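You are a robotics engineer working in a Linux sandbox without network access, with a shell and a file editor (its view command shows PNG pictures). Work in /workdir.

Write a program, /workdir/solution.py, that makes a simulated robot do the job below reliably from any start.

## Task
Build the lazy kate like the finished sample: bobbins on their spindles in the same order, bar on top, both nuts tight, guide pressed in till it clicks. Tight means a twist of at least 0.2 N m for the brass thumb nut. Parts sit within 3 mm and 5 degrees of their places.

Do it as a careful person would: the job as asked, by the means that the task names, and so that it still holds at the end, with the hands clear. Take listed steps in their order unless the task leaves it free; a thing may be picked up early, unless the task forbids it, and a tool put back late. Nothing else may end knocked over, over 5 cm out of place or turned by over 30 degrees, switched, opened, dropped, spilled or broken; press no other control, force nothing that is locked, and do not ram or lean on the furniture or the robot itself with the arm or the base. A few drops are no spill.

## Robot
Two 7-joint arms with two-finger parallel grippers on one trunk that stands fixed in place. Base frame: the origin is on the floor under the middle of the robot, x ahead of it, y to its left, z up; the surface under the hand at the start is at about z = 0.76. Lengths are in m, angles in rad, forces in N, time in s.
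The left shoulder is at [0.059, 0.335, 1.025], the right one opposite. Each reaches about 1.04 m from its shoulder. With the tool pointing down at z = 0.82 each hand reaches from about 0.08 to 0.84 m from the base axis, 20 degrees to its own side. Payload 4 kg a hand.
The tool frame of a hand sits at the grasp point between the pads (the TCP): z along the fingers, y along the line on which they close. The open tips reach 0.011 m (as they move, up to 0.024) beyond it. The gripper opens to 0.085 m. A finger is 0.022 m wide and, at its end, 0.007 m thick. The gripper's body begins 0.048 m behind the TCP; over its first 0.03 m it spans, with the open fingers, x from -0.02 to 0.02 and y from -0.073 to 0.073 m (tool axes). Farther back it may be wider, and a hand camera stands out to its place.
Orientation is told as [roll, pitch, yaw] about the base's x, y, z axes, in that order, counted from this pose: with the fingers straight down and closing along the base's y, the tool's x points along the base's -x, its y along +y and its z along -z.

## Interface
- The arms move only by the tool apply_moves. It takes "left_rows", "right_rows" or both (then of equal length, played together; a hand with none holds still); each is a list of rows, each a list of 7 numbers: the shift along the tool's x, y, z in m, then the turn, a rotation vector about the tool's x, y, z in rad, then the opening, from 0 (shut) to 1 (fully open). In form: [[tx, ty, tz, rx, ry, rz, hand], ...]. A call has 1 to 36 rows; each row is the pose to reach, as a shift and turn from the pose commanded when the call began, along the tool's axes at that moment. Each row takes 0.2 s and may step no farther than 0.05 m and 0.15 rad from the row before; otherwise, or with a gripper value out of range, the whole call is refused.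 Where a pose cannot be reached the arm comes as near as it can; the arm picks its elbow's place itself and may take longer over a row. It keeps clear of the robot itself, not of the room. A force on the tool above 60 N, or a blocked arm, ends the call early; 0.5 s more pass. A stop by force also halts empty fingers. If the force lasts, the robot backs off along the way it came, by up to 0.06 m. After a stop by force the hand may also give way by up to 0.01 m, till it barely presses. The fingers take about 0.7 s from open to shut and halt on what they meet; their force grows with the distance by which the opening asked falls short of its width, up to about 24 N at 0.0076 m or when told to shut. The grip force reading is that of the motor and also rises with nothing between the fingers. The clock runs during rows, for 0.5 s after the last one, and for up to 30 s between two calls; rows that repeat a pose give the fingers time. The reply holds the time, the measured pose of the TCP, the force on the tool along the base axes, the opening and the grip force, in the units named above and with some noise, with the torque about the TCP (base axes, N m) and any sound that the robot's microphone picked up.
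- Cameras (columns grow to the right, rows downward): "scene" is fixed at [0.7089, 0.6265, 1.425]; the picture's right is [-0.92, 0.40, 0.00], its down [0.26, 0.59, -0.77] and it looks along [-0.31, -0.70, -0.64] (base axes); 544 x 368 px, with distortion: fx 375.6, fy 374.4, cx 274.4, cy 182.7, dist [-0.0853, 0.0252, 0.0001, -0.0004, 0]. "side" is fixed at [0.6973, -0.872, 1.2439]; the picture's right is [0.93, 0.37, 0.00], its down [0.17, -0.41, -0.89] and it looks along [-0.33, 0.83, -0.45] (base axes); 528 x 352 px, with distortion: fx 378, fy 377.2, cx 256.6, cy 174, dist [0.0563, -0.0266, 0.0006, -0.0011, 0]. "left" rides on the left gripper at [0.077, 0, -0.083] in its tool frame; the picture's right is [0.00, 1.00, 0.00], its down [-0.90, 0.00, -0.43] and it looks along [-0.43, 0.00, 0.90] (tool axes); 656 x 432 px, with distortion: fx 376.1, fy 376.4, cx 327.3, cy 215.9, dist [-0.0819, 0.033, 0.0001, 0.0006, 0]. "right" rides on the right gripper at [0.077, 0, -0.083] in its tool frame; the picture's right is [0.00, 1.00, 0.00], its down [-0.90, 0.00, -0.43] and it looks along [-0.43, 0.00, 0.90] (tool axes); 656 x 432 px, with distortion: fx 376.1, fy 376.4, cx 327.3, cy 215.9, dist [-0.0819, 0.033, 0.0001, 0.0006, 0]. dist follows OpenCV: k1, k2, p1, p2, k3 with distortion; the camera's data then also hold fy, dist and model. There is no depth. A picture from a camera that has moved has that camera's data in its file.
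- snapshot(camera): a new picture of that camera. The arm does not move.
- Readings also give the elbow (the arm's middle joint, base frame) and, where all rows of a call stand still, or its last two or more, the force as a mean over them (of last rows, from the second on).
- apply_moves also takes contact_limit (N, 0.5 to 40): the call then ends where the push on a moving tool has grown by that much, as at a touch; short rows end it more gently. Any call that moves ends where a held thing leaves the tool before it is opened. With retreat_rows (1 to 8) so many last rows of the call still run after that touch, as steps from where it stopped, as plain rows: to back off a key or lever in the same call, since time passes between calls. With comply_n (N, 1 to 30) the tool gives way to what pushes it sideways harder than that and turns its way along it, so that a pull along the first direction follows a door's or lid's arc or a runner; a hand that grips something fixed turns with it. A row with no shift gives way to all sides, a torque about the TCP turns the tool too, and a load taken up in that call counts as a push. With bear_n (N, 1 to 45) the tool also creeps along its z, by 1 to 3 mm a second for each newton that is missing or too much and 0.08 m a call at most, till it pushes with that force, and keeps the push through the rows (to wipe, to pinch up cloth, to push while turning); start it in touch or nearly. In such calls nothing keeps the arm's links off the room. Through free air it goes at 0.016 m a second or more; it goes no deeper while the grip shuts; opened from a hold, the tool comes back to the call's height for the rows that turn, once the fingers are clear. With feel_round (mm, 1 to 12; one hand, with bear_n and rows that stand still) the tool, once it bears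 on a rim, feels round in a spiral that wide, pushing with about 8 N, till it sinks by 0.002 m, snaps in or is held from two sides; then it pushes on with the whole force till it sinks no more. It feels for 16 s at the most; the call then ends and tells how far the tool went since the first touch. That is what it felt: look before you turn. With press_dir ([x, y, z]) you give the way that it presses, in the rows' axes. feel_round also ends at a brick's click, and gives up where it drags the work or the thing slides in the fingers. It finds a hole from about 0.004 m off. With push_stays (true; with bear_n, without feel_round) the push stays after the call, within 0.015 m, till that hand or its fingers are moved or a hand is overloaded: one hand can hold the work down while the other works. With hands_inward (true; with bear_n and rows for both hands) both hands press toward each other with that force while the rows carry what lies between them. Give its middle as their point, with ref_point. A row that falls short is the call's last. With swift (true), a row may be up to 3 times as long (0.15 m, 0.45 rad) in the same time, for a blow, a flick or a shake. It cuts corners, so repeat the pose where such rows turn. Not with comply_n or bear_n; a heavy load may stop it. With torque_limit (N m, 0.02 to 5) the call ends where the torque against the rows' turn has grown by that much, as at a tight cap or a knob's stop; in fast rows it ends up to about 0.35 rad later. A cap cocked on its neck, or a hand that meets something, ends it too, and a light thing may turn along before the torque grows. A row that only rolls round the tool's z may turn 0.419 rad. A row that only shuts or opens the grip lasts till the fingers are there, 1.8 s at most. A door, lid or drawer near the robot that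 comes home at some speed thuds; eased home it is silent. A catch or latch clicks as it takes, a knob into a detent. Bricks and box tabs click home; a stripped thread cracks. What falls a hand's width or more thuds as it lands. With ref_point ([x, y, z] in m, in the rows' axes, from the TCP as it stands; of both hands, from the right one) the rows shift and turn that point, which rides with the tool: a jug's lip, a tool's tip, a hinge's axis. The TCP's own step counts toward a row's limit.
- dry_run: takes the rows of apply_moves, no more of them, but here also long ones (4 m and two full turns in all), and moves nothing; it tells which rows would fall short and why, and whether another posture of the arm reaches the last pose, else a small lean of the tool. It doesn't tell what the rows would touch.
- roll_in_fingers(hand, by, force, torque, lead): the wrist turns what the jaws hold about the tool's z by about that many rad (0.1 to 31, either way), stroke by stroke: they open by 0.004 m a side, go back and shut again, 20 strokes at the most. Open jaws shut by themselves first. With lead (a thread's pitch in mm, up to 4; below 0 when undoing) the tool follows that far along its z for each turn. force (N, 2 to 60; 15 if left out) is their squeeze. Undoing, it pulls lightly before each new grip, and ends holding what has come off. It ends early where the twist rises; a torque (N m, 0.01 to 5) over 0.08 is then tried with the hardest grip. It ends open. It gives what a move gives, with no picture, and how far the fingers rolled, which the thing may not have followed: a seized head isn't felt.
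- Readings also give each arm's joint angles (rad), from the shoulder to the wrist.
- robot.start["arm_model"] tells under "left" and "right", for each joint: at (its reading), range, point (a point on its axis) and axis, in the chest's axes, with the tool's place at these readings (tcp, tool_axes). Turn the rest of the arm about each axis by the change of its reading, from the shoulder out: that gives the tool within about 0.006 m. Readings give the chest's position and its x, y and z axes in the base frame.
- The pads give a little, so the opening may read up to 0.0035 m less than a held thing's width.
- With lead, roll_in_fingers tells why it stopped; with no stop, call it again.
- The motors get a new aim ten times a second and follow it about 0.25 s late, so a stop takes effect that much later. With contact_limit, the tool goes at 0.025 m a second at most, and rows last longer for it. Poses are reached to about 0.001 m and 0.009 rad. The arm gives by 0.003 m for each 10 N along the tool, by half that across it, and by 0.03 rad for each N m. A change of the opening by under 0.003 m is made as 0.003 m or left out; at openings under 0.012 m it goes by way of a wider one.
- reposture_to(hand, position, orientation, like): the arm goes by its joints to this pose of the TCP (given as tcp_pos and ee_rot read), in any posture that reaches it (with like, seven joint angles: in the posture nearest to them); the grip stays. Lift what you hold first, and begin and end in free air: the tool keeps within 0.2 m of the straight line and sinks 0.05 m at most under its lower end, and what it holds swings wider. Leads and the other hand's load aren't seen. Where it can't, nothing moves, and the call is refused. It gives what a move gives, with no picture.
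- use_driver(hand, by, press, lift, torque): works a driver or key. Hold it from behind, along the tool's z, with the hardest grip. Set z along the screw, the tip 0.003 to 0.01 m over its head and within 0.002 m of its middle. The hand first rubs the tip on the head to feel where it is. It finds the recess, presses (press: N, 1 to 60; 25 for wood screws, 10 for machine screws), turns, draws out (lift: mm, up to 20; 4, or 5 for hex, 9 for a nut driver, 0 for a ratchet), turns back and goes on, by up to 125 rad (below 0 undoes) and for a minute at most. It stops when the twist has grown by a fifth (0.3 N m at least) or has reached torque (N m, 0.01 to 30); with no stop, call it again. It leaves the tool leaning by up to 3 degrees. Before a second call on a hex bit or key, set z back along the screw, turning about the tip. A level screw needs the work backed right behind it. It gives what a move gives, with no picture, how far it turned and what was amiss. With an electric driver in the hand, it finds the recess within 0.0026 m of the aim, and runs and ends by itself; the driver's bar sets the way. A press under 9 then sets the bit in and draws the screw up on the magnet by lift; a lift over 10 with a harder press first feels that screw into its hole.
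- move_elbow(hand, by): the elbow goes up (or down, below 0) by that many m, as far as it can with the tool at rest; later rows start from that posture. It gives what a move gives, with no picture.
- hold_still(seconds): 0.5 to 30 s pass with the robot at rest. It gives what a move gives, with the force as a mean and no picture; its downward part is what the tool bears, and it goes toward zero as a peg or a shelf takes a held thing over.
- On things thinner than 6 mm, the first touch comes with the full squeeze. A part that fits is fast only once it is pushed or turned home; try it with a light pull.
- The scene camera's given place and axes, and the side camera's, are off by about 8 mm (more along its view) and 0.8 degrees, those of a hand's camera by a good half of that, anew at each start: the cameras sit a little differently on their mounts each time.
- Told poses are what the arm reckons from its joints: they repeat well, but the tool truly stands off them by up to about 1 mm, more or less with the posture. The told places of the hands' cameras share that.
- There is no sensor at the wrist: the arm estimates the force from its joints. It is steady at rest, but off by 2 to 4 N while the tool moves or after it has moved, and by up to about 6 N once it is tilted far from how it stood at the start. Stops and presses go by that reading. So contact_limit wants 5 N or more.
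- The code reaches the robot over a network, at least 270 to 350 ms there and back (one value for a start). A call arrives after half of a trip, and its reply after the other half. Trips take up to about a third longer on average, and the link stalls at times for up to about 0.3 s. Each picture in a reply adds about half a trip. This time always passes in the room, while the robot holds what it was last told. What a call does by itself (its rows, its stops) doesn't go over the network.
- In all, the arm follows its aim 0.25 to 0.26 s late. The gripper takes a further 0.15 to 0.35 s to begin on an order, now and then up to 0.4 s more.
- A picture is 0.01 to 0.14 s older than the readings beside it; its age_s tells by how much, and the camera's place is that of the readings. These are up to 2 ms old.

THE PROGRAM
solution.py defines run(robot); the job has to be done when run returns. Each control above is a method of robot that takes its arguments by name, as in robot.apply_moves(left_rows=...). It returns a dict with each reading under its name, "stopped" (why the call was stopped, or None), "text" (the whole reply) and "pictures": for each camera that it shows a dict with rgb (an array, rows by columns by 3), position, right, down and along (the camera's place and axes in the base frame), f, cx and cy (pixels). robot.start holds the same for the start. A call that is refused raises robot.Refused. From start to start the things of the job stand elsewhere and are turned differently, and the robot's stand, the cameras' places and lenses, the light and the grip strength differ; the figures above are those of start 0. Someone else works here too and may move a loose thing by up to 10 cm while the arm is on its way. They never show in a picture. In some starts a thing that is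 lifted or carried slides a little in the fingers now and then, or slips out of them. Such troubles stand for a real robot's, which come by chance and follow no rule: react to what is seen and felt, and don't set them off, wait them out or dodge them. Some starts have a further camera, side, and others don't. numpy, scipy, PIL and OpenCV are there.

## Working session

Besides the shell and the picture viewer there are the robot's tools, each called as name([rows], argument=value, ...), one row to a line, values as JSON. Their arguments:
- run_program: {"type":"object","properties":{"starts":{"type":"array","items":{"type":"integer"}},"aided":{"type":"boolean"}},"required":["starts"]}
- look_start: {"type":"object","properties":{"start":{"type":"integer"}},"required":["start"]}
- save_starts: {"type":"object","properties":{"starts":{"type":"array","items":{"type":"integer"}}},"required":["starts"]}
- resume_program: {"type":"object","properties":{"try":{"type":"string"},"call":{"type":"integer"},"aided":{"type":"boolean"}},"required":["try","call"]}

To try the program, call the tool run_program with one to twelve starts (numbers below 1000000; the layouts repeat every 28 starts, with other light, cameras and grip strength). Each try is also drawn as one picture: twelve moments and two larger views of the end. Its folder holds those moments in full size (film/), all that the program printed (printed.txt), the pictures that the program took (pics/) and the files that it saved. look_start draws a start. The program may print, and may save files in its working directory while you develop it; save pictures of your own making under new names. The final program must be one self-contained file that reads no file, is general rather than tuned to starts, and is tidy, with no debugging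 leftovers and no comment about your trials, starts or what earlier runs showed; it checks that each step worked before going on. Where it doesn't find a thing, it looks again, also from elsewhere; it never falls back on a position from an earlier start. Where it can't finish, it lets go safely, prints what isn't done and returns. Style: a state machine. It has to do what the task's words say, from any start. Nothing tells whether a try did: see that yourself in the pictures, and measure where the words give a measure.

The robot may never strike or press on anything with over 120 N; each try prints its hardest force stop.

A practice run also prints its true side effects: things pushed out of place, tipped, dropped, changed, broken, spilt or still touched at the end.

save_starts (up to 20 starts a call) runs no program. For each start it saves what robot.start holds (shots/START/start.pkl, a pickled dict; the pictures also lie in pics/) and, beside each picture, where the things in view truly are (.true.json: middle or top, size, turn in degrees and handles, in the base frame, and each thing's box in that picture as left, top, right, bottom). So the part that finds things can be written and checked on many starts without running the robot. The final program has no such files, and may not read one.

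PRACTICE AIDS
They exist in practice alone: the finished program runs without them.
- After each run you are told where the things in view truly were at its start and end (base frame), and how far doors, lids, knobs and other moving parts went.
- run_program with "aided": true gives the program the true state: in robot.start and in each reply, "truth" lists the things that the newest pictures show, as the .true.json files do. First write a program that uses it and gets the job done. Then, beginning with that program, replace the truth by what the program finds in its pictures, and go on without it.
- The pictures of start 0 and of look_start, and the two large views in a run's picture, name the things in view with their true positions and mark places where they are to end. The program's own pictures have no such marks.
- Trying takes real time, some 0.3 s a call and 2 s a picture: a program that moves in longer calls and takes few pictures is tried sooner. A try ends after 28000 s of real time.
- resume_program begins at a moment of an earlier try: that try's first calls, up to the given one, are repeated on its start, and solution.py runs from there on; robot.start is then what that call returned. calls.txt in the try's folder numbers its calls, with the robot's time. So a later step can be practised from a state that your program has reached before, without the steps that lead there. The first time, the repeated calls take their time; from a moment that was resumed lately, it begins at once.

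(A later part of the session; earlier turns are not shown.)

```bash
cd /workdir; ls; awk 'length>120' dev/p*.py | head; wc -l dev/p*.py; cat dev/build.sh
```

```text
__pycache__
dev
pics
runs
shots
solution.py
start0
tmp
tools.py
  133 dev/p1_core.py
  188 dev/p2_shapes.py
  269 dev/p3_vision.py
  166 dev/p4_arm.py
  331 dev/p5_plan.py
  334 dev/p6_bench.py
  450 dev/p7_task.py
 1871 total
#!/bin/bash
# build.sh [final] [extra file]
cd /workdir
cat dev/p[1-9]_*.py > solution.py
if [ "$1" != final ]; then
  echo; echo "STATES = $(sed -n '/# -------- states/,/^def run/p' dev/p7_task.py | grep -oP '^    def \K\w+' | grep -v -e seated_pose -e in_view | python -c 'import sys; print(sys.stdin.read().split())')" >> solution.py
  cat dev/z_log.py $2 >> solution.py
fi
python -m py_compile solution.py && wc -l solution.py
```

```bash
cd /workdir; cat dev/p1_core.py dev/p2_shapes.py
```

```text
"""Builds the lazy kate: spindles, bobbins, top bar, thumb nuts and thread guide."""
import contextlib
import functools
import heapq
import itertools
from collections import namedtuple

import cv2
import numpy as np
from scipy.spatial.transform import Rotation, Slerp

# ---------------------------------------------------------------- dimensions (m)

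TABLE = 0.760
BOARD = 0.0295
POST, STUD = 0.1075, 0.1345
PITCH, STUD_SPAN, GUIDE_AHEAD = 0.068, 0.115, 0.058
STAND, TABLE_AHEAD = 0.032, 0.235
NUT_TRAVEL, THREAD_ANGLE = 0.006, 6 * 2 * np.pi

FULL_OPENING = 0.085
UPPER_ARM, FOREARM, WRIST_TO_TCP = 0.4207, 0.3145, 0.3095
CAMERA_PLACE, CAMERA_PITCH = np.array([0.077, 0.0, -0.083]), 0.445

UP = np.array([0.0, 0.0, 1.0])

Pose = namedtuple("Pose", "p R")
HERE = Pose(np.zeros(3), np.eye(3))


class StepFailed(Exception):
    """A step did not have the effect that it should have."""


# ---------------------------------------------------------------- geometry

def norm(v):
    return np.linalg.norm(v, axis=-1)


def unit(v):
    return v / np.maximum(norm(v), 1e-12)[..., None]


def wrap(angle):
    return (angle + np.pi) % (2 * np.pi) - np.pi


def turn(vector):
    return Rotation.from_rotvec(vector).as_matrix()


def turn_of(R):
    return Rotation.from_matrix(R).as_rotvec()


def heading(angle):
    return np.array([np.cos(angle), np.sin(angle), 0.0])


def bearing(v):
    return float(np.arctan2(v[1], v[0]))


def at_height(p, z):
    return np.array([p[0], p[1], z])


def is_upright(pose):
    return abs(pose.R[2, 2]) > 0.7


def to_world(pose, points):
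    return pose.p + np.asarray(points) @ pose.R.T


def to_local(pose, points):
    return (points - pose.p) @ pose.R


def compose(a, b):
    return Pose(to_world(a, b.p), a.R @ b.R)


def inverse(a):
    return Pose(-a.p @ a.R, a.R.T)


def shifted(pose, shift):
    return Pose(pose.p + shift, pose.R)


def nudged(pose, twist):
    return Pose(pose.p + twist[:3], turn(twist[3:]) @ pose.R)


def turned_about(pose, point, vector):
    R = turn(vector)
    return Pose(point + R @ (pose.p - point), R @ pose.R)


def turn_onto(a, b):
    """The least turn that takes one direction onto another."""
    return turn(unit(np.cross(a, b)) * np.arccos(np.clip(unit(a) @ unit(b), -1.0, 1.0)))


def jaw_axes(jaws, tilt):
    """Tool axes with the jaws along that line and the fingers down, but by tilt towards the camera's side."""
    ahead = unit(np.cross(UP, jaws))
    up = np.cross(jaws, ahead)
    return np.column_stack([np.cos(tilt) * ahead + np.sin(tilt) * up, jaws, np.sin(tilt) * ahead - np.cos(tilt) * up])


def tool_axes(azimuth, tilt):
    return jaw_axes(np.cross(heading(azimuth), UP), tilt)


def drawn_up(tool, distance):
    """The tool pose raised as steeply as it can be without moving along the jaws."""
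    return shifted(tool, distance * unit(UP - tool.R[2, 1] * tool.R[:, 1]))


def between(a, b, step, angle_step):
    """Poses after a up to b, evenly spaced."""
    w = turn_of(b.R @ a.R.T)
    n = max(1, int(np.ceil(max(norm(b.p - a.p) / step, norm(w) / angle_step))))
    return [Pose(a.p + (b.p - a.p) * k / n, turn(w * k / n) @ a.R) for k in range(1, n + 1)]


def along_route(route, step, angle_step):
    return [pose for a, b in zip(route, route[1:]) for pose in between(a, b, step, angle_step)]


# ---------------------------------------------------------------- shapes

CLOTH, DARK, PINE, BEECH = (70, 78, 100), (60, 35, 20), (240, 212, 160), (220, 188, 130)
BROWN, CREAM, BRASS, WHITE = (175, 115, 80), (245, 232, 210), (215, 180, 70), (235, 232, 228)
STEEL, DULL_BRASS, GLOSSY, SHADED = (170, 165, 160), (145, 110, 40), (320, 295, 240), (160, 125, 75)
UNKNOWN = (np.nan, np.nan, np.nan)


class Solid:
    """A box, or a cylinder along z, in the axes of the thing that it belongs to."""

    def __init__(self, low, high, colour, is_round):
        self.centre, self.half = np.add(high, low) / 2, np.abs(np.subtract(high, low)) / 2
        self.colour, self.is_round = np.array(colour, float), is_round

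    def moved(self, shift):
        return Solid(self.centre - self.half + shift, self.centre + self.half + shift, self.colour, self.is_round)

    def distance(self, points):
        q = np.abs(points - self.centre)
        if self.is_round:
            q = np.stack([np.hypot(q[..., 0], q[..., 1]), q[..., 2]], -1) - self.half[1:]
        else:
            q = q - self.half
        return norm(np.maximum(q, 0.0)) + np.minimum(q.max(-1), 0.0)

    def entry(self, origin, rays):
        """How far each ray (a column) runs before it enters; inf where it misses."""
        o = origin - self.centre
        with np.errstate(all="ignore"):
            a, b = (-self.half - o)[:, None] / rays, (self.half - o)[:, None] / rays
            near, far = np.minimum(a, b), np.maximum(a, b)
            if self.is_round:
                across = rays[0] ** 2 + rays[1] ** 2
                middle = -(o[:2] @ rays[:2]) / across
                span = np.sqrt(middle ** 2 - (o[:2] @ o[:2] - self.half[0] ** 2) / across)
                near[0], far[0] = middle - span, middle + span
            near, far = near.max(0), far.min(0)
            return np.where((near <= far) & (near > 0), near, np.inf)

    def edges(self, eye, spacing):
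        """Points and directions on every line that may show as an outline from the eye."""
        def line(middle, axis):
            n = int(np.clip(2 * self.half[axis] / spacing, 1, 24))
            along = np.eye(3)[axis]
            return middle + np.outer((2 * np.arange(n) + 1 - n) / n * self.half[axis], along), np.tile(along, (n, 1))

        if self.is_round:
            r, offset = self.half[0], eye - self.centre
            angles = np.linspace(0, 2 * np.pi, int(np.clip(2 * np.pi * r / spacing, 16, 48)), endpoint=False)
            ring = np.stack([np.cos(angles), np.sin(angles), 0 * angles], 1)
            ends = (-1, 1) if self.half[2] > 1e-4 else (0,)
            lines = [(r * ring + end * self.half[2] * UP, np.cross(UP, ring)) for end in ends]
            if norm(offset[:2]) > r and len(ends) > 1:
                graze = np.arccos(r / norm(offset[:2]))
                lines += [line(r * heading(bearing(offset) + side * graze), 2) for side in (-1, 1)]
        elif self.half[2] > 1e-4:
            lines = [line(self.half * np.roll([0, a, b], axis), axis)
                     for axis in range(3) for a in (-1, 1) for b in (-1, 1)]
        else:
            lines = [line(self.half * np.eye(3)[1 - axis] * side, axis) for axis in range(2) for side in (-1, 1)]
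        return np.vstack([p for p, _ in lines]) + self.centre, np.vstack([d for _, d in lines])

    def surface(self, spacing):
        ticks = [np.linspace(-1, 1, int(np.ceil(2 * h / spacing)) + 1) for h in self.half]
        grid = np.stack(np.meshgrid(*ticks), -1).reshape(-1, 3)
        grid = grid[np.abs(grid).max(1) == 1]
        if self.is_round:
            grid[:, :2] = unit(grid[:, :2]) * np.abs(grid[:, :2]).max(1, keepdims=True)
        return self.centre + grid * self.half


def block(x, y, z, colour=UNKNOWN):
    return Solid(*zip(x, y, z), colour, False)


def slab(x, y, thickness, colour):
    """A board whose top alone has a known colour, as its sides may lie in any shade."""
    return [block(x, y, (-1e-4, 0.0), colour), block(x, y, (-thickness, -1e-4))]


def rod(radius, z, colour=UNKNOWN, x=0.0, y=0.0):
    return Solid((x - radius, y - radius, z[0]), (x + radius, y + radius, z[1]), colour, True)


def hole(radius, z, x=0.0, y=0.0):
    return rod(radius, (z - 5e-5, z + 5e-5), DARK, x, y)


SLOTS = (-PITCH, 0.0, PITCH)
STUDS = (-STUD_SPAN, STUD_SPAN)
STAND_SLOTS = (-0.075, -0.025, 0.025, 0.075)
FRAME = [*slab((-0.078, 0.035), (-0.13, 0.13), 0.025, PINE), *[rod(0.0091, (0.0, POST), BEECH, y=y) for y in STUDS]]
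SHAPES = {
    "base": [*FRAME, *[rod(0.003, (POST, STUD), STEEL, y=y) for y in STUDS],
             *[hole(0.0048, 0.0, y=y) for y in SLOTS], hole(0.0048, 0.0, x=-GUIDE_AHEAD)],
    "sample": [*FRAME, rod(0.0095, (0.0, 0.04), WHITE, x=-GUIDE_AHEAD),
               block((-0.013, 0.013), (-0.13, 0.13), (POST, POST + 0.014), BROWN),
               *[rod(0.0135, (POST + 0.014, POST + 0.03), BRASS, y=y) for y in STUDS],
               block((0.0, 0.025), (-0.075, 0.075), (POST + 0.014, 0.16)),
               *[rod(0.026, (0.0, 0.098), y=y) for y in SLOTS]],
    "stand": slab((-0.025, 0.025), (-0.095, 0.095), STAND, BROWN),
    "spindle": [rod(0.005, (-0.0715, 0.03), BEECH), rod(0.005, (0.03, 0.0715), PINE),
                rod(0.003, (-0.074, 0.074), BEECH)],
    "bobbin": [rod(0.026, (0.04, 0.049), CREAM), rod(0.026, (-0.049, -0.04), CREAM),
               rod(0.024, (-0.04, 0.04)), hole(0.006, 0.049), hole(0.006, -0.049)],
    "bar": [block((-0.013, 0.013), (-0.13, 0.13), (-0.007, 0.007), BROWN),
            *[hole(0.006, z, y=y) for y in SLOTS for z in (-0.007, 0.007)],
            *[hole(0.0038, z, y=y) for y in STUDS for z in (-0.007, 0.007)]],
    "nut": [rod(0.0133, (0.0078, 0.008), BRASS), rod(0.0133, (-0.0038, 0.0078), DULL_BRASS),
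            rod(0.0133, (-0.004, -0.0038), BRASS), rod(0.008, (-0.0078, -0.004), DULL_BRASS),
            rod(0.008, (-0.008, -0.0078), BRASS), hole(0.003, 0.008), hole(0.003, -0.008)],
    "guide": [rod(0.0095, (0.013, 0.028), WHITE), rod(0.0095, (-0.012, 0.001), WHITE),
              rod(0.006, (0.003, 0.01), WHITE), rod(0.0085, (0.001, 0.003)), rod(0.0085, (0.01, 0.013)),
              rod(0.005, (-0.026, -0.012), BRASS), rod(0.003, (-0.028, -0.026), BRASS)],
}
HANGING_SPINDLE = [rod(0.005, (-0.0715, 0.02), SHADED), rod(0.005, (0.02, 0.074)), rod(0.003, (-0.074, 0.0), SHADED)]


def fallen_shape(kind, thread):
    """The part as it shows when it lies on its side, against the board too."""
    if kind == "bobbin":
        return [rod(0.024, (-0.04, 0.04), thread), *SHAPES[kind][:2], *SHAPES[kind][3:]]
    if kind == "nut":
        return [rod(0.0133, (-0.004, 0.0078), BRASS), rod(0.008, (-0.008, -0.004), BRASS),
                rod(0.0133, (0.0078, 0.008), CLOTH)]
    return [rod(0.0047, (-0.073, 0.073), GLOSSY)] if kind == "spindle" else SHAPES[kind]


def finger_reach(width):
    """How far the fingertips stand beyond the TCP."""
    return 0.024 + 0.057 * (np.sqrt(1 - (width / 0.114 - 0.1) ** 2) - 0.995)


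def gripper_shape(width):
    tip, gap = finger_reach(width), width / 2
    shape = [block((-0.02, 0.02), (-0.037, 0.037), (-0.105, -0.048)), rod(0.0375, (-0.14, -0.105)),
             rod(0.046, (-WRIST_TO_TCP, -0.14)), block((-0.055, -0.035), (-0.018, 0.018), (-0.125, -0.085)),
             block((0.062, 0.097), (-0.02, 0.02), (-0.125, -0.088)),
             block((0.04, 0.08), (-0.045, 0.045), (-0.165, -0.14))]
    for side in (-1, 1):
        shape += [block((-0.011, 0.011), (side * gap, side * (gap + 0.0075)), (tip - 0.02, tip)),
                  block((-0.011, 0.011), (side * gap, side * (gap + 0.0125)), (tip - 0.0375, tip - 0.02)),
                  block((-0.0135, 0.0135), (side * gap, side * (gap + 0.03)), (tip - 0.06, tip - 0.033)),
                  block((-0.0195, 0.0195), (side * 0.012, side * (0.062 + width / 6)), (-0.09, -0.044))]
    return shape


class Thing:
    """Something with a shape and a place."""

    def __init__(self, kind, pose, solids=None):
        self.kind, self.pose = kind, pose
        self.solids = solids or SHAPES[kind]
        self.centres, halves = np.array([[solid.centre, solid.half] for solid in self.solids]).swapaxes(0, 1)
        self.radii, self.radius = norm(halves), norm(np.abs(self.centres) + halves).max()
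        self.thread, self.room_wanted = None, 0.0

    def at(self, pose):
        return Thing(self.kind, pose, self.solids)

    def surface(self, spacing):
        return to_world(self.pose, np.vstack([solid.surface(spacing) for solid in self.solids]))

    def distance(self, points):
        local = to_local(self.pose, points)
        return np.min([s.distance(local) for s in self.solids], axis=0)


def lowest_point(thing):
    return thing.surface(0.01)[:, 2].min()


def first_hit(things, eye, rays):
    """For each ray the number of the solid that it meets first (-1 for none), and its colour."""
    depth, number, count = np.full(len(rays), np.inf), np.full(len(rays), -1), 0
    for thing in things:
        origin, local = to_local(thing.pose, eye), thing.pose.R.T @ rays.T
        offsets = thing.centres - origin
        aside = norm(offsets) ** 2 - np.maximum((offsets @ local).max(1), 0.0) ** 2
        for i in np.flatnonzero(aside < thing.radii ** 2):
            entry = thing.solids[i].entry(origin, local)
            number[entry < depth] = count + i
            depth = np.minimum(depth, entry)
        count += len(thing.solids)
    return number, np.array([solid.colour for thing in things for solid in thing.solids] + [CLOTH])[number]
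```

```bash
cd /workdir; cat dev/p3_vision.py dev/p4_arm.py
```

```text
# ---------------------------------------------------------------- pictures

Outline = namedtuple("Outline", "points outward contrast")
Match = namedtuple("Match", "view outline edge normal found")
Fit = namedtuple("Fit", "pose share witnesses points")
BLOOM = 0.8
WORK_AREA = ((0.36, 0.90), (-0.66, 0.72))
UPRIGHT, LYING, TURNED_OVER = (turn([0.0, angle, 0.0]) for angle in (0.0, np.pi / 2, np.pi))


def hue_part(difference, share):
    """A difference of colours less that share of its grey, which changes with glare and shade."""
    return difference - share * difference.mean(-1, keepdims=True)


def outline_of(thing, eye, others, pixel):
    """The thing's colour edges as they show from the eye; pixel is the angle that one pixel spans."""
    spacing = 3 * pixel * norm(thing.pose.p - eye)
    lines = {i: solid.edges(to_local(thing.pose, eye), spacing)
             for i, solid in enumerate(thing.solids) if np.isfinite(solid.colour[0])}
    owner = np.concatenate([np.full(len(points), i) for i, (points, _) in lines.items()])
    points, directions = (np.vstack(field) for field in zip(*lines.values()))
    rays = unit(to_world(thing.pose, points) - eye)
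    across = unit(np.cross(rays, directions @ thing.pose.R.T))
    number, colour = first_hit([thing, *others], eye, np.vstack([rays - 0.6 * pixel * across,
                                                                 rays + 0.6 * pixel * across]))
    mine, colour = number.reshape(2, -1) == owner, colour.reshape(2, -1, 3)
    sign = np.where(mine[0], 1.0, -1.0)[:, None]
    difference = sign * (colour[0] - colour[1])
    keep = (mine[0] != mine[1]) & (np.nan_to_num(norm(hue_part(difference, 0.7))) > 40)
    return Outline(points[keep], (sign * across)[keep], difference[keep])


class View:
    """One picture of a hand camera, freed of distortion."""

    def __init__(self, picture, mount_error, gripper):
        self.K = np.array([[picture["f"], 0, picture["cx"]], [0, picture["fy"], picture["cy"]], [0, 0, 1.0]])
        self.rgb = cv2.undistort(np.asarray(picture["rgb"]), self.K, np.array(picture["dist"], float))
        self.rgb = self.rgb.astype(np.float32)
        u, _, vt = np.linalg.svd(np.column_stack([picture["right"], picture["down"], picture["along"]]))
        self.told = Pose(np.array(picture["position"], float), u @ vt)
        self.mount_error, self.gripper = mount_error, gripper
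        self.pixel, self.slack = 1 / self.K[0, 0], 0.001

    @property
    def camera(self):
        return compose(self.told, Pose(self.mount_error[:3], turn(self.mount_error[3:])))

    def project(self, points):
        q = to_local(self.camera, points) @ self.K.T
        return q[..., :2] / np.maximum(q[..., 2:], 1e-6)

    def contains(self, uv, margin=2):
        return ((uv >= margin) & (uv < np.array(self.rgb.shape[1::-1]) - 1 - margin)).all(-1)

    def sample(self, uv):
        uv = np.clip(uv, -9, 9999).astype(np.float32)
        return cv2.remap(self.rgb, uv[..., 0], uv[..., 1], cv2.INTER_LINEAR, borderMode=cv2.BORDER_REPLICATE)

    def uncovered(self):
        """Where the picture is not filled by the hand's own fingers."""
        mask = np.ones(self.rgb.shape[:2], np.uint8)
        for solid in self.gripper.solids:
            points = to_world(self.gripper.pose, solid.surface(0.01))
            points = points[to_local(self.camera, points)[:, 2] > 0.02]
            if len(points) > 2:
                cv2.fillConvexPoly(mask, cv2.convexHull(self.project(points).astype(np.int32)), 0)
        return cv2.erode(mask, np.ones((15, 15), np.uint8), borderValue=0)

    def outline(self, thing, others):
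        outline = outline_of(thing, self.camera.p, [self.gripper, *others], self.pixel)
        seen = self.contains(self.project(to_world(thing.pose, outline.points)))
        return Outline(*[field[seen] for field in outline])

    def find_edges(self, pose, outline, reach):
        """Searches across the outline for the nearest strong edges of the right contrast."""
        uv = self.project(to_world(pose, outline.points))
        normal = unit((outline.outward @ self.camera.R)[:, :2])
        steps = np.arange(-reach - 1.0, reach + 1.1, 0.5)
        along = np.array([-1.5, 0.0, 1.5])[:, None, None, None] * (normal[:, ::-1] * [1, -1])[:, None]
        grid = (uv[:, None] + steps[:, None] * normal[:, None] + along).reshape(-1, len(steps), 2)
        weights = np.stack([unit(hue_part(outline.contrast, 0.5)), 1.3 * unit(hue_part(outline.contrast, 1.0))], -1)
        level = self.sample(grid).reshape(3, len(uv), -1, 3) @ weights
        slopes = (level[:, :, :-2] - level[:, :, 2:]).max(-1)
        slope = slopes.mean(0)
        a, b, c = slope[:, :-2], slope[:, 1:-1], slope[:, 2:]
        offset = steps[2:-2] + 0.25 * (a - c) / np.minimum(a - 2 * b + c, -1e-6)
        straight = slopes.min(0)[:, 1:-1] > 0.45 * b
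        merit = np.where((b >= a) & (b > c) & straight & (b > 7), b, 0) * np.exp(-(steps[2:-2] / (reach + 1)) ** 2)
        best = np.arange(len(uv)), merit.argmax(1)
        found = merit[best] > 0
        return Match(self, outline, uv + np.where(found, offset[best], 0)[:, None] * normal, normal, found)


def on_table(shift=0.02, yaw=0.2, height=0.0003, lean=0.001):
    """Spread of the six ways in which a thing at rest may be off its assumed place."""
    return np.diag([shift, shift, height, lean, lean, yaw])


def outlines(thing, views, others):
    """The views that show the thing, each with its outline."""
    shown = []
    for view in views:
        offset = to_local(view.camera, thing.pose.p)
        if offset[2] > 0.02 and view.contains(view.project(thing.pose.p), -thing.radius / view.pixel / norm(offset)):
            shown.append((view, view.outline(thing, others)))
    return [(view, outline) for view, outline in shown if len(outline.points) >= 8]


def match(thing, views, others, reach):
    return [view.find_edges(thing.pose, outline, reach) for view, outline in outlines(thing, views, others)]


def misfit(pose, m):
    """Pixels by which the outline misses each found edge, their change with the thing's pose, and the bright side."""
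    points, normal, camera = to_world(pose, m.outline.points[m.found]), m.normal[m.found], m.view.camera
    q = to_local(camera, points)
    slope = np.column_stack([normal, -(normal * q[:, :2]).sum(1) / q[:, 2]]) / (m.view.pixel * q[:, 2:]) @ camera.R.T
    return (((m.view.project(points) - m.edge[m.found]) * normal).sum(1),
            np.hstack([slope, np.cross(points - pose.p, slope)]), np.sign(m.outline.contrast[m.found].sum(1)))


def improve(x, misses, scale):
    """A few robust Gauss-Newton steps on the misfits of some views, in each of which bright things may bloom."""
    for _ in range(5):
        stiffness, pull = np.eye(len(x)), -x
        for miss, change, bright in misses(x):
            weight = 1 / (1 + (miss / scale) ** 2) ** 2 / (0.1 + len(miss) / 200)
            bloom = weight * bright / np.sqrt(weight.sum() + BLOOM ** -2)
            weighted = change.T * weight - np.outer(change.T @ bloom, bloom)
            stiffness, pull = stiffness + weighted @ change, pull - weighted @ miss
        x = x + np.linalg.solve(stiffness, pull)
    return x


def judge(pose, matches, misfits):
    """The share of the outline that is borne out, where views that bear out little count less."""
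    good = np.array([(np.abs(miss) < 1.2).sum() for miss, _, _ in misfits])
    points = np.array([len(m.found) for m in matches])
    witness = good > 0.45 * points
    weight = np.where(witness | (len(matches) < 3), 1.0, 0.5)
    return Fit(pose, weight @ good / max(30, weight @ points), int(witness.sum()), points.sum())


def fit(thing, views, others, freedom, reaches=(6, 4, 3, 2)):
    """Moves the thing's outline onto the pictures' edges, along the columns of freedom and by each view's slack."""
    shown = outlines(thing, views, others)
    common = np.hstack([freedom, np.zeros((6, 3 * len(shown)))])
    ways = {view: common.copy() for view, _ in shown}
    for i, view in enumerate(ways if len(shown) > 1 else ()):
        ways[view][:3, 6 + 3 * i:9 + 3 * i] = view.slack * np.eye(3)

    def place(x, way=common):
        return nudged(thing.pose, way @ x)

    def misses(x):
        for m in matches:
            miss, change, bright = misfit(place(x, ways[m.view]), m)
            yield miss, change @ ways[m.view], bright

    x = drawn_at = np.zeros(common.shape[1])
    for reach in reaches:
        if norm(common @ (x - drawn_at) * [1, 1, 1, 0.1, 0.1, 0.1]) > 0.003:
            shown, drawn_at = outlines(thing.at(place(x)), ways, others), x
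        matches = [view.find_edges(place(x, ways[view]), outline, reach) for view, outline in shown]
        if sum(m.found.sum() for m in matches) < 8:
            return Fit(thing.pose, 0.0, 0, sum(len(m.found) for m in matches))
        x = improve(x, misses, 0.6 * reach)
    return judge(place(x), matches, misses(x))


def edge_field(views, plane, colour, known):
    """For each point of a level plane, the direction in which the views agree that the colour sets in."""
    eye = plane.mean((0, 1)) + 9 * UP
    below = [thing for thing in known if lowest_point(thing) < plane[0, 0, 2]]
    backdrop = first_hit(below, eye, unit(plane.reshape(-1, 3) - eye))[1].reshape(plane.shape).astype(np.float32)
    is_plain = norm(cv2.blur(backdrop, (5, 5)) - backdrop) < 1
    weights = np.where(is_plain[..., None], unit(hue_part(colour - backdrop, 0.5)), 0.0).astype(np.float32)
    field, looks = np.zeros((*plane.shape[:2], 2), np.float32), np.zeros(plane.shape[:2], np.float32)
    for view in views:
        uv = view.project(plane).astype(np.float32)
        seen = cv2.remap(view.uncovered, uv, None, cv2.INTER_NEAREST)
        flat = cv2.GaussianBlur(cv2.remap(cv2.blur(view.rgb, (2, 2)), uv, None, cv2.INTER_LINEAR), (0, 0), 0.8)
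        slope = np.einsum("aijc,ijc->ija", np.gradient(flat, axis=(0, 1)), weights)
        field += slope / (norm(slope)[..., None] + 6) * seen[..., None]
        looks += seen
    return field / (looks[..., None] + 0.7)


def candidates(thing, levels, views, known, area, count):
    """Likely places of a thing that rests like this one, from its outline in the planes of those levels."""
    cell = 0.0035 if thing.radius > 0.09 else 0.002
    ticks = [np.arange(low, high, cell) for low, high in area]
    ground = np.stack(np.meshgrid(*ticks, [0.0], indexing="ij"), -1)[:, :, 0]
    colour, half = thing.solids[0].colour, int(thing.radius / cell) + 2
    fields = [np.pad(edge_field(views, ground + level * UP, colour, known), [(half, half), (half, half), (0, 0)])
              for level in levels]

    floor = PINE if lowest_point(thing) > TABLE + 0.02 else CLOTH
    outline = outline_of(thing, thing.pose.p + 3 * UP, [Thing("floor", HERE, [rod(1.0, (0.0, 0.1), floor)])], 0.0003)
    points = outline.points @ thing.pose.R.T
    inward = -outline.outward * np.sign(outline.contrast @ hue_part(colour - floor, 0.5))[:, None]
    gaps = np.abs(thing.pose.p[2] + points[:, 2:] - levels)
    layer = np.where(gaps.min(1) < 0.011, gaps.argmin(1), -1)
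    is_round = thing.solids[0].is_round and thing.pose.R[2, 2] ** 2 > 0.5
    span = np.pi if thing.kind in ("base", "sample", "guide", "nut") or len(levels) > 1 else np.pi / 2
    best, best_yaw = np.zeros(ground.shape[:2]), np.zeros(ground.shape[:2])
    for yaw in [0.0] if is_round else np.arange(-span, span, min(2.2 / half, 0.2)):
        R = turn(yaw * UP)[:2]
        patterns = np.zeros((len(levels) + 1, 2 * half + 1, 2 * half + 1, 2), np.float32)
        np.add.at(patterns, (layer, *np.round(R @ points.T / cell).astype(int) + half), inward @ R.T / sum(layer >= 0))
        score = sum(cv2.matchTemplate(field, pattern, cv2.TM_CCORR) for field, pattern in zip(fields, patterns))
        best_yaw[score > best] = yaw
        best = np.maximum(best, score)
    peaks = np.argwhere((best == cv2.dilate(best, np.ones((9, 9), np.uint8))) & (best > 0.12))
    peaks = sorted(map(tuple, peaks), key=lambda peak: -best[peak])[:count]
    return [Pose(at_height(ground[peak], thing.pose.p[2]), turn(best_yaw[peak] * UP) @ thing.pose.R) for peak in peaks]


def fit_singly(base, views):
    """The base fitted in each view by itself, for cameras whose mounts are not known well."""
    return [fit(base, [view], [], on_table(height=0.008, lean=0.01), (14, 10, 7, 3, 2)) for view in views]


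def calibrate(mount_error, base, views):
    """Finds how the camera sits on its mount from views of the base; gives the fit of the base."""
    spread, freedom = np.array([0.004, 0.004, 0.006, 0.008, 0.008, 0.008]), on_table(height=0.0007)

    def place(x):
        mount_error[:] = spread * x[:6]
        return nudged(base.pose, freedom @ x[6:])

    def misses(x):
        pose = place(x)
        for m in matches:
            miss, change, bright = misfit(pose, m)
            shift, spin = change[:, :3], change[:, 3:] + np.cross(pose.p - m.view.camera.p, change[:, :3])
            by_mount = -np.hstack([shift @ m.view.told.R, spin @ m.view.told.R]) * spread
            yield miss, np.hstack([by_mount, change @ freedom]), bright

    matches = [m for view, found in zip(views, fit_singly(base, views)) if found.share > 0.6
               for m in match(base.at(found.pose), [view], [], 2)]
    if len(matches) < 2:
        return Fit(base.pose, 0.0, 0, 0)
    x = improve(np.append(mount_error / spread, np.zeros(6)), misses, 30.0)
    for scale, reach in ((3.0, 5), (2.0, 3), (1.2, 2), (0.8, 2)):
        x = improve(x, misses, scale)
        matches = match(base.at(place(x)), views, [], reach)
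    return judge(place(x), matches, misses(x))


def thread_colour(pose, views, others):
    """The colour of the thread of a bobbin that stands or lies there."""
    bobbin, samples = Thing("bobbin", pose), []
    for view in views:
        aims = to_world(pose, bobbin.solids[2].surface(0.008) * [0.7, 0.7, 0.8])
        number, _ = first_hit([bobbin, view.gripper, *others], view.camera.p, unit(aims - view.camera.p))
        uv = view.project(aims)
        uv = uv[(number == 2) & view.contains(uv)]
        if len(uv):
            samples.append(view.sample(uv[None])[0])
    if sum(map(len, samples)) < 15:
        return None
    colours = np.vstack(samples)
    return np.median(200 * unit(colours), axis=0)


# ---------------------------------------------------------------- arms

NEAREST, FARTHEST = 0.28, 0.727
READY_JOINTS = [-0.3, -0.08, 0.1, 1.86, -0.2, 0.96, 0.55]
READINGS_ZERO = np.diag([-1.0, 1.0, -1.0])


class FellShort(StepFailed):
    """The arm could not follow."""


class Arm:
    """One arm: its readings, the pose last commanded, and moves in base coordinates."""

    def __init__(self, robot, name):
        self.robot, self.name = robot, name
        side = 1.0 if name == "left" else -1.0
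        self.shoulder = np.array(robot.start["chest position"]) + [0.06, 0.335 * side, 0.0]
        self.ready = Pose(np.array([0.44, 0.45 * side, 1.10]), tool_axes(0.0, CAMERA_PITCH))
        self.side = side
        self.reading = robot.start
        self.aim, self.opening = self.pose, self.width
        self.mount_error = np.zeros(6)
        self.held = None
        self.heard = ""

    @property
    def pose(self):
        R = Rotation.from_euler("xyz", self.reading[self.name + "_ee_rot"]).as_matrix()
        return Pose(np.array(self.reading[self.name + "_tcp_pos"]), R @ READINGS_ZERO)

    @property
    def width(self):
        return self.reading[self.name + "_gripper_width"]

    @property
    def gripper(self):
        return Thing("gripper", self.pose, gripper_shape(self.width))

    @property
    def wrist(self):
        """The wrist with the room that the robot keeps round it."""
        return Thing("wrist", self.pose, [rod(0.08, (-WRIST_TO_TCP - 0.07, -0.1))])

    @property
    def load(self):
        return self.held.at(compose(self.pose, self.held.pose))

    @property
    def downward(self):
        return (-UP @ self.aim.R).tolist()

    def rows(self, poses):
        hand = float(np.clip(self.opening / FULL_OPENING, 0.0, 1.0))
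        p, R = self.aim
        return [[*map(float, (q.p - p) @ R), *map(float, turn_of(R.T @ q.R)), hand] for q in poses]

    def play(self, poses, **options):
        """Runs one row for each pose; tells whether a touch or a twist stopped it."""
        for i in range(0, len(poses), 36):
            chunk = poses[i:i + 36]
            self.reading = self.robot.apply_moves(**{self.name + "_rows": self.rows(chunk)}, **options)
            stopped, short = self.reading["stopped"], "out of reach" in self.reading["text"]
            self.heard += str(self.reading.get("heard", ""))
            self.aim = self.pose if stopped or short or "bear_n" in options else chunk[-1]
            if self.held and self.opening == 0 and ("left the tool" in str(stopped) or self.width < 0.004):
                kind, self.held = self.held.kind, None
                raise StepFailed(f"the {kind} slipped out of the fingers")
            if short and norm(self.pose.p - chunk[-1].p) + 0.1 * norm(turn_of(self.pose.R @ chunk[-1].R.T)) > 0.004:
                raise FellShort(f"the {self.name} hand fell short")
            if stopped and not options:
                raise StepFailed(f"the {self.name} hand met something")
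            if stopped:
                return True
        return False

    def move(self, goal, step=0.03, **options):
        return self.play(between(self.aim, goal, step, 0.1), **options)

    def travel(self, poses):
        """Goes through free air, and there draws the tracked command to what is measured."""
        self.play([*poses, poses[-1]])
        error = np.append(self.pose.p - self.aim.p, turn_of(self.pose.R @ self.aim.R.T))
        self.aim = nudged(self.aim, error * (0.5 if norm(error[:3]) < 0.002 else 1.0))

    def settle(self, goal, point):
        """Goes to the goal and corrects until the point, which rides with the tool, stands right."""
        for _ in range(4):
            self.travel(between(self.aim, goal, 0.01, 0.05))
            if norm((to_world(self.pose, to_local(goal, point)) - point)[:2]) < 0.0004:
                break

    def rise(self, height):
        """Goes up by that much, or as far as the arm can."""
        with contextlib.suppress(FellShort):
            self.travel(between(self.aim, self.within_reach(drawn_up(self.aim, height)), 0.012, 0.1))

    def bear_down(self, force, **options):
        self.play([self.aim] * 15, bear_n=force, press_dir=self.downward, **options)

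    def grip(self, opening):
        self.opening = opening
        self.play([self.aim, self.aim])

    def reposture(self):
        """Goes by the joints to the ready pose and posture, if the robot finds a way."""
        angles = Rotation.from_matrix(self.ready.R @ READINGS_ZERO).as_euler("xyz")
        with contextlib.suppress(self.robot.Refused):
            self.reading = self.robot.reposture_to(hand=self.name, position=self.ready.p.tolist(),
                                                   orientation=angles.tolist(), like=READY_JOINTS)
        self.aim = self.pose

    @property
    def is_contorted(self):
        return np.abs(np.subtract(self.reading[self.name + "_joint angles"], READY_JOINTS)).max() > 0.9

    def keep_elbow_up(self):
        if self.reading[self.name + "_elbow"][2] < 1.15 and norm(self.to_wrist(self.aim)) < 0.62:
            self.reading = self.robot.move_elbow(hand=self.name, by=0.2)

    def look(self):
        picture = self.robot.snapshot(camera=self.name)["pictures"][self.name]
        return View(picture, self.mount_error, self.gripper)

    def can_follow(self, poses):
        rows = self.rows(poses[::-(len(poses) // 36 + 1)][::-1])
        return "would fall short" not in self.robot.dry_run(**{self.name + "_rows": rows})["text"]

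    def to_wrist(self, pose):
        return pose.p - WRIST_TO_TCP * pose.R[:, 2] - self.shoulder

    def wrist_angles(self, pose):
        """Bend of the wrist and twist of the hand for this pose, with the elbow straight up."""
        reach, line = norm(self.to_wrist(pose)), unit(self.to_wrist(pose))
        hinge = unit(np.cross(UP, line))
        cosine = (reach ** 2 + FOREARM ** 2 - UPPER_ARM ** 2) / (2 * reach * FOREARM)
        forearm = turn(hinge * np.arccos(np.clip(cosine, -1.0, 1.0))) @ line
        y, z = pose.R[:, 1], pose.R[:, 2]
        carried = turn_onto(forearm, z) @ hinge
        return np.arccos(np.clip(forearm @ z, -1.0, 1.0)), np.arctan2(np.cross(carried, -y) @ z, -carried @ y)

    def strain(self, pose):
        """How awkward the pose is for this arm; inf where it is out of reach."""
        reach = norm(self.to_wrist(pose))
        if not NEAREST <= reach <= FARTHEST:
            return np.inf
        bend, twist = self.wrist_angles(pose)
        if bend > 1.85 or abs(twist) > 2.6:
            return np.inf
        near_trunk = max(0.0, 0.4 - reach) + max(0.0, 0.3 - norm((self.shoulder + self.to_wrist(pose))[:2]))
        return 0.12 * twist ** 2 + 15 * max(0.0, reach - 0.67) + 100 * max(0.0, reach - 0.71) + 12 * near_trunk

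    def within_reach(self, pose, margin=0.0):
        """The pose, shifted level towards or away from the shoulder as far as that is needed."""
        wrist = self.to_wrist(pose)
        level = np.sqrt(max(np.clip(norm(wrist), NEAREST + margin, FARTHEST - margin) ** 2 - wrist[2] ** 2, 0.0))
        return shifted(pose, (level - norm(wrist[:2])) * heading(bearing(wrist)))


def view_pose(target, azimuth, tilt, distance, lead=0.17):
    """Tool pose whose camera has the target at that distance, by the angle lead above its axis."""
    R, slope = tool_axes(azimuth, tilt), tilt - CAMERA_PITCH + lead
    sight = np.sin(slope) * heading(azimuth) - np.cos(slope) * UP
    return Pose(target - distance * sight - R @ CAMERA_PLACE, R)
```

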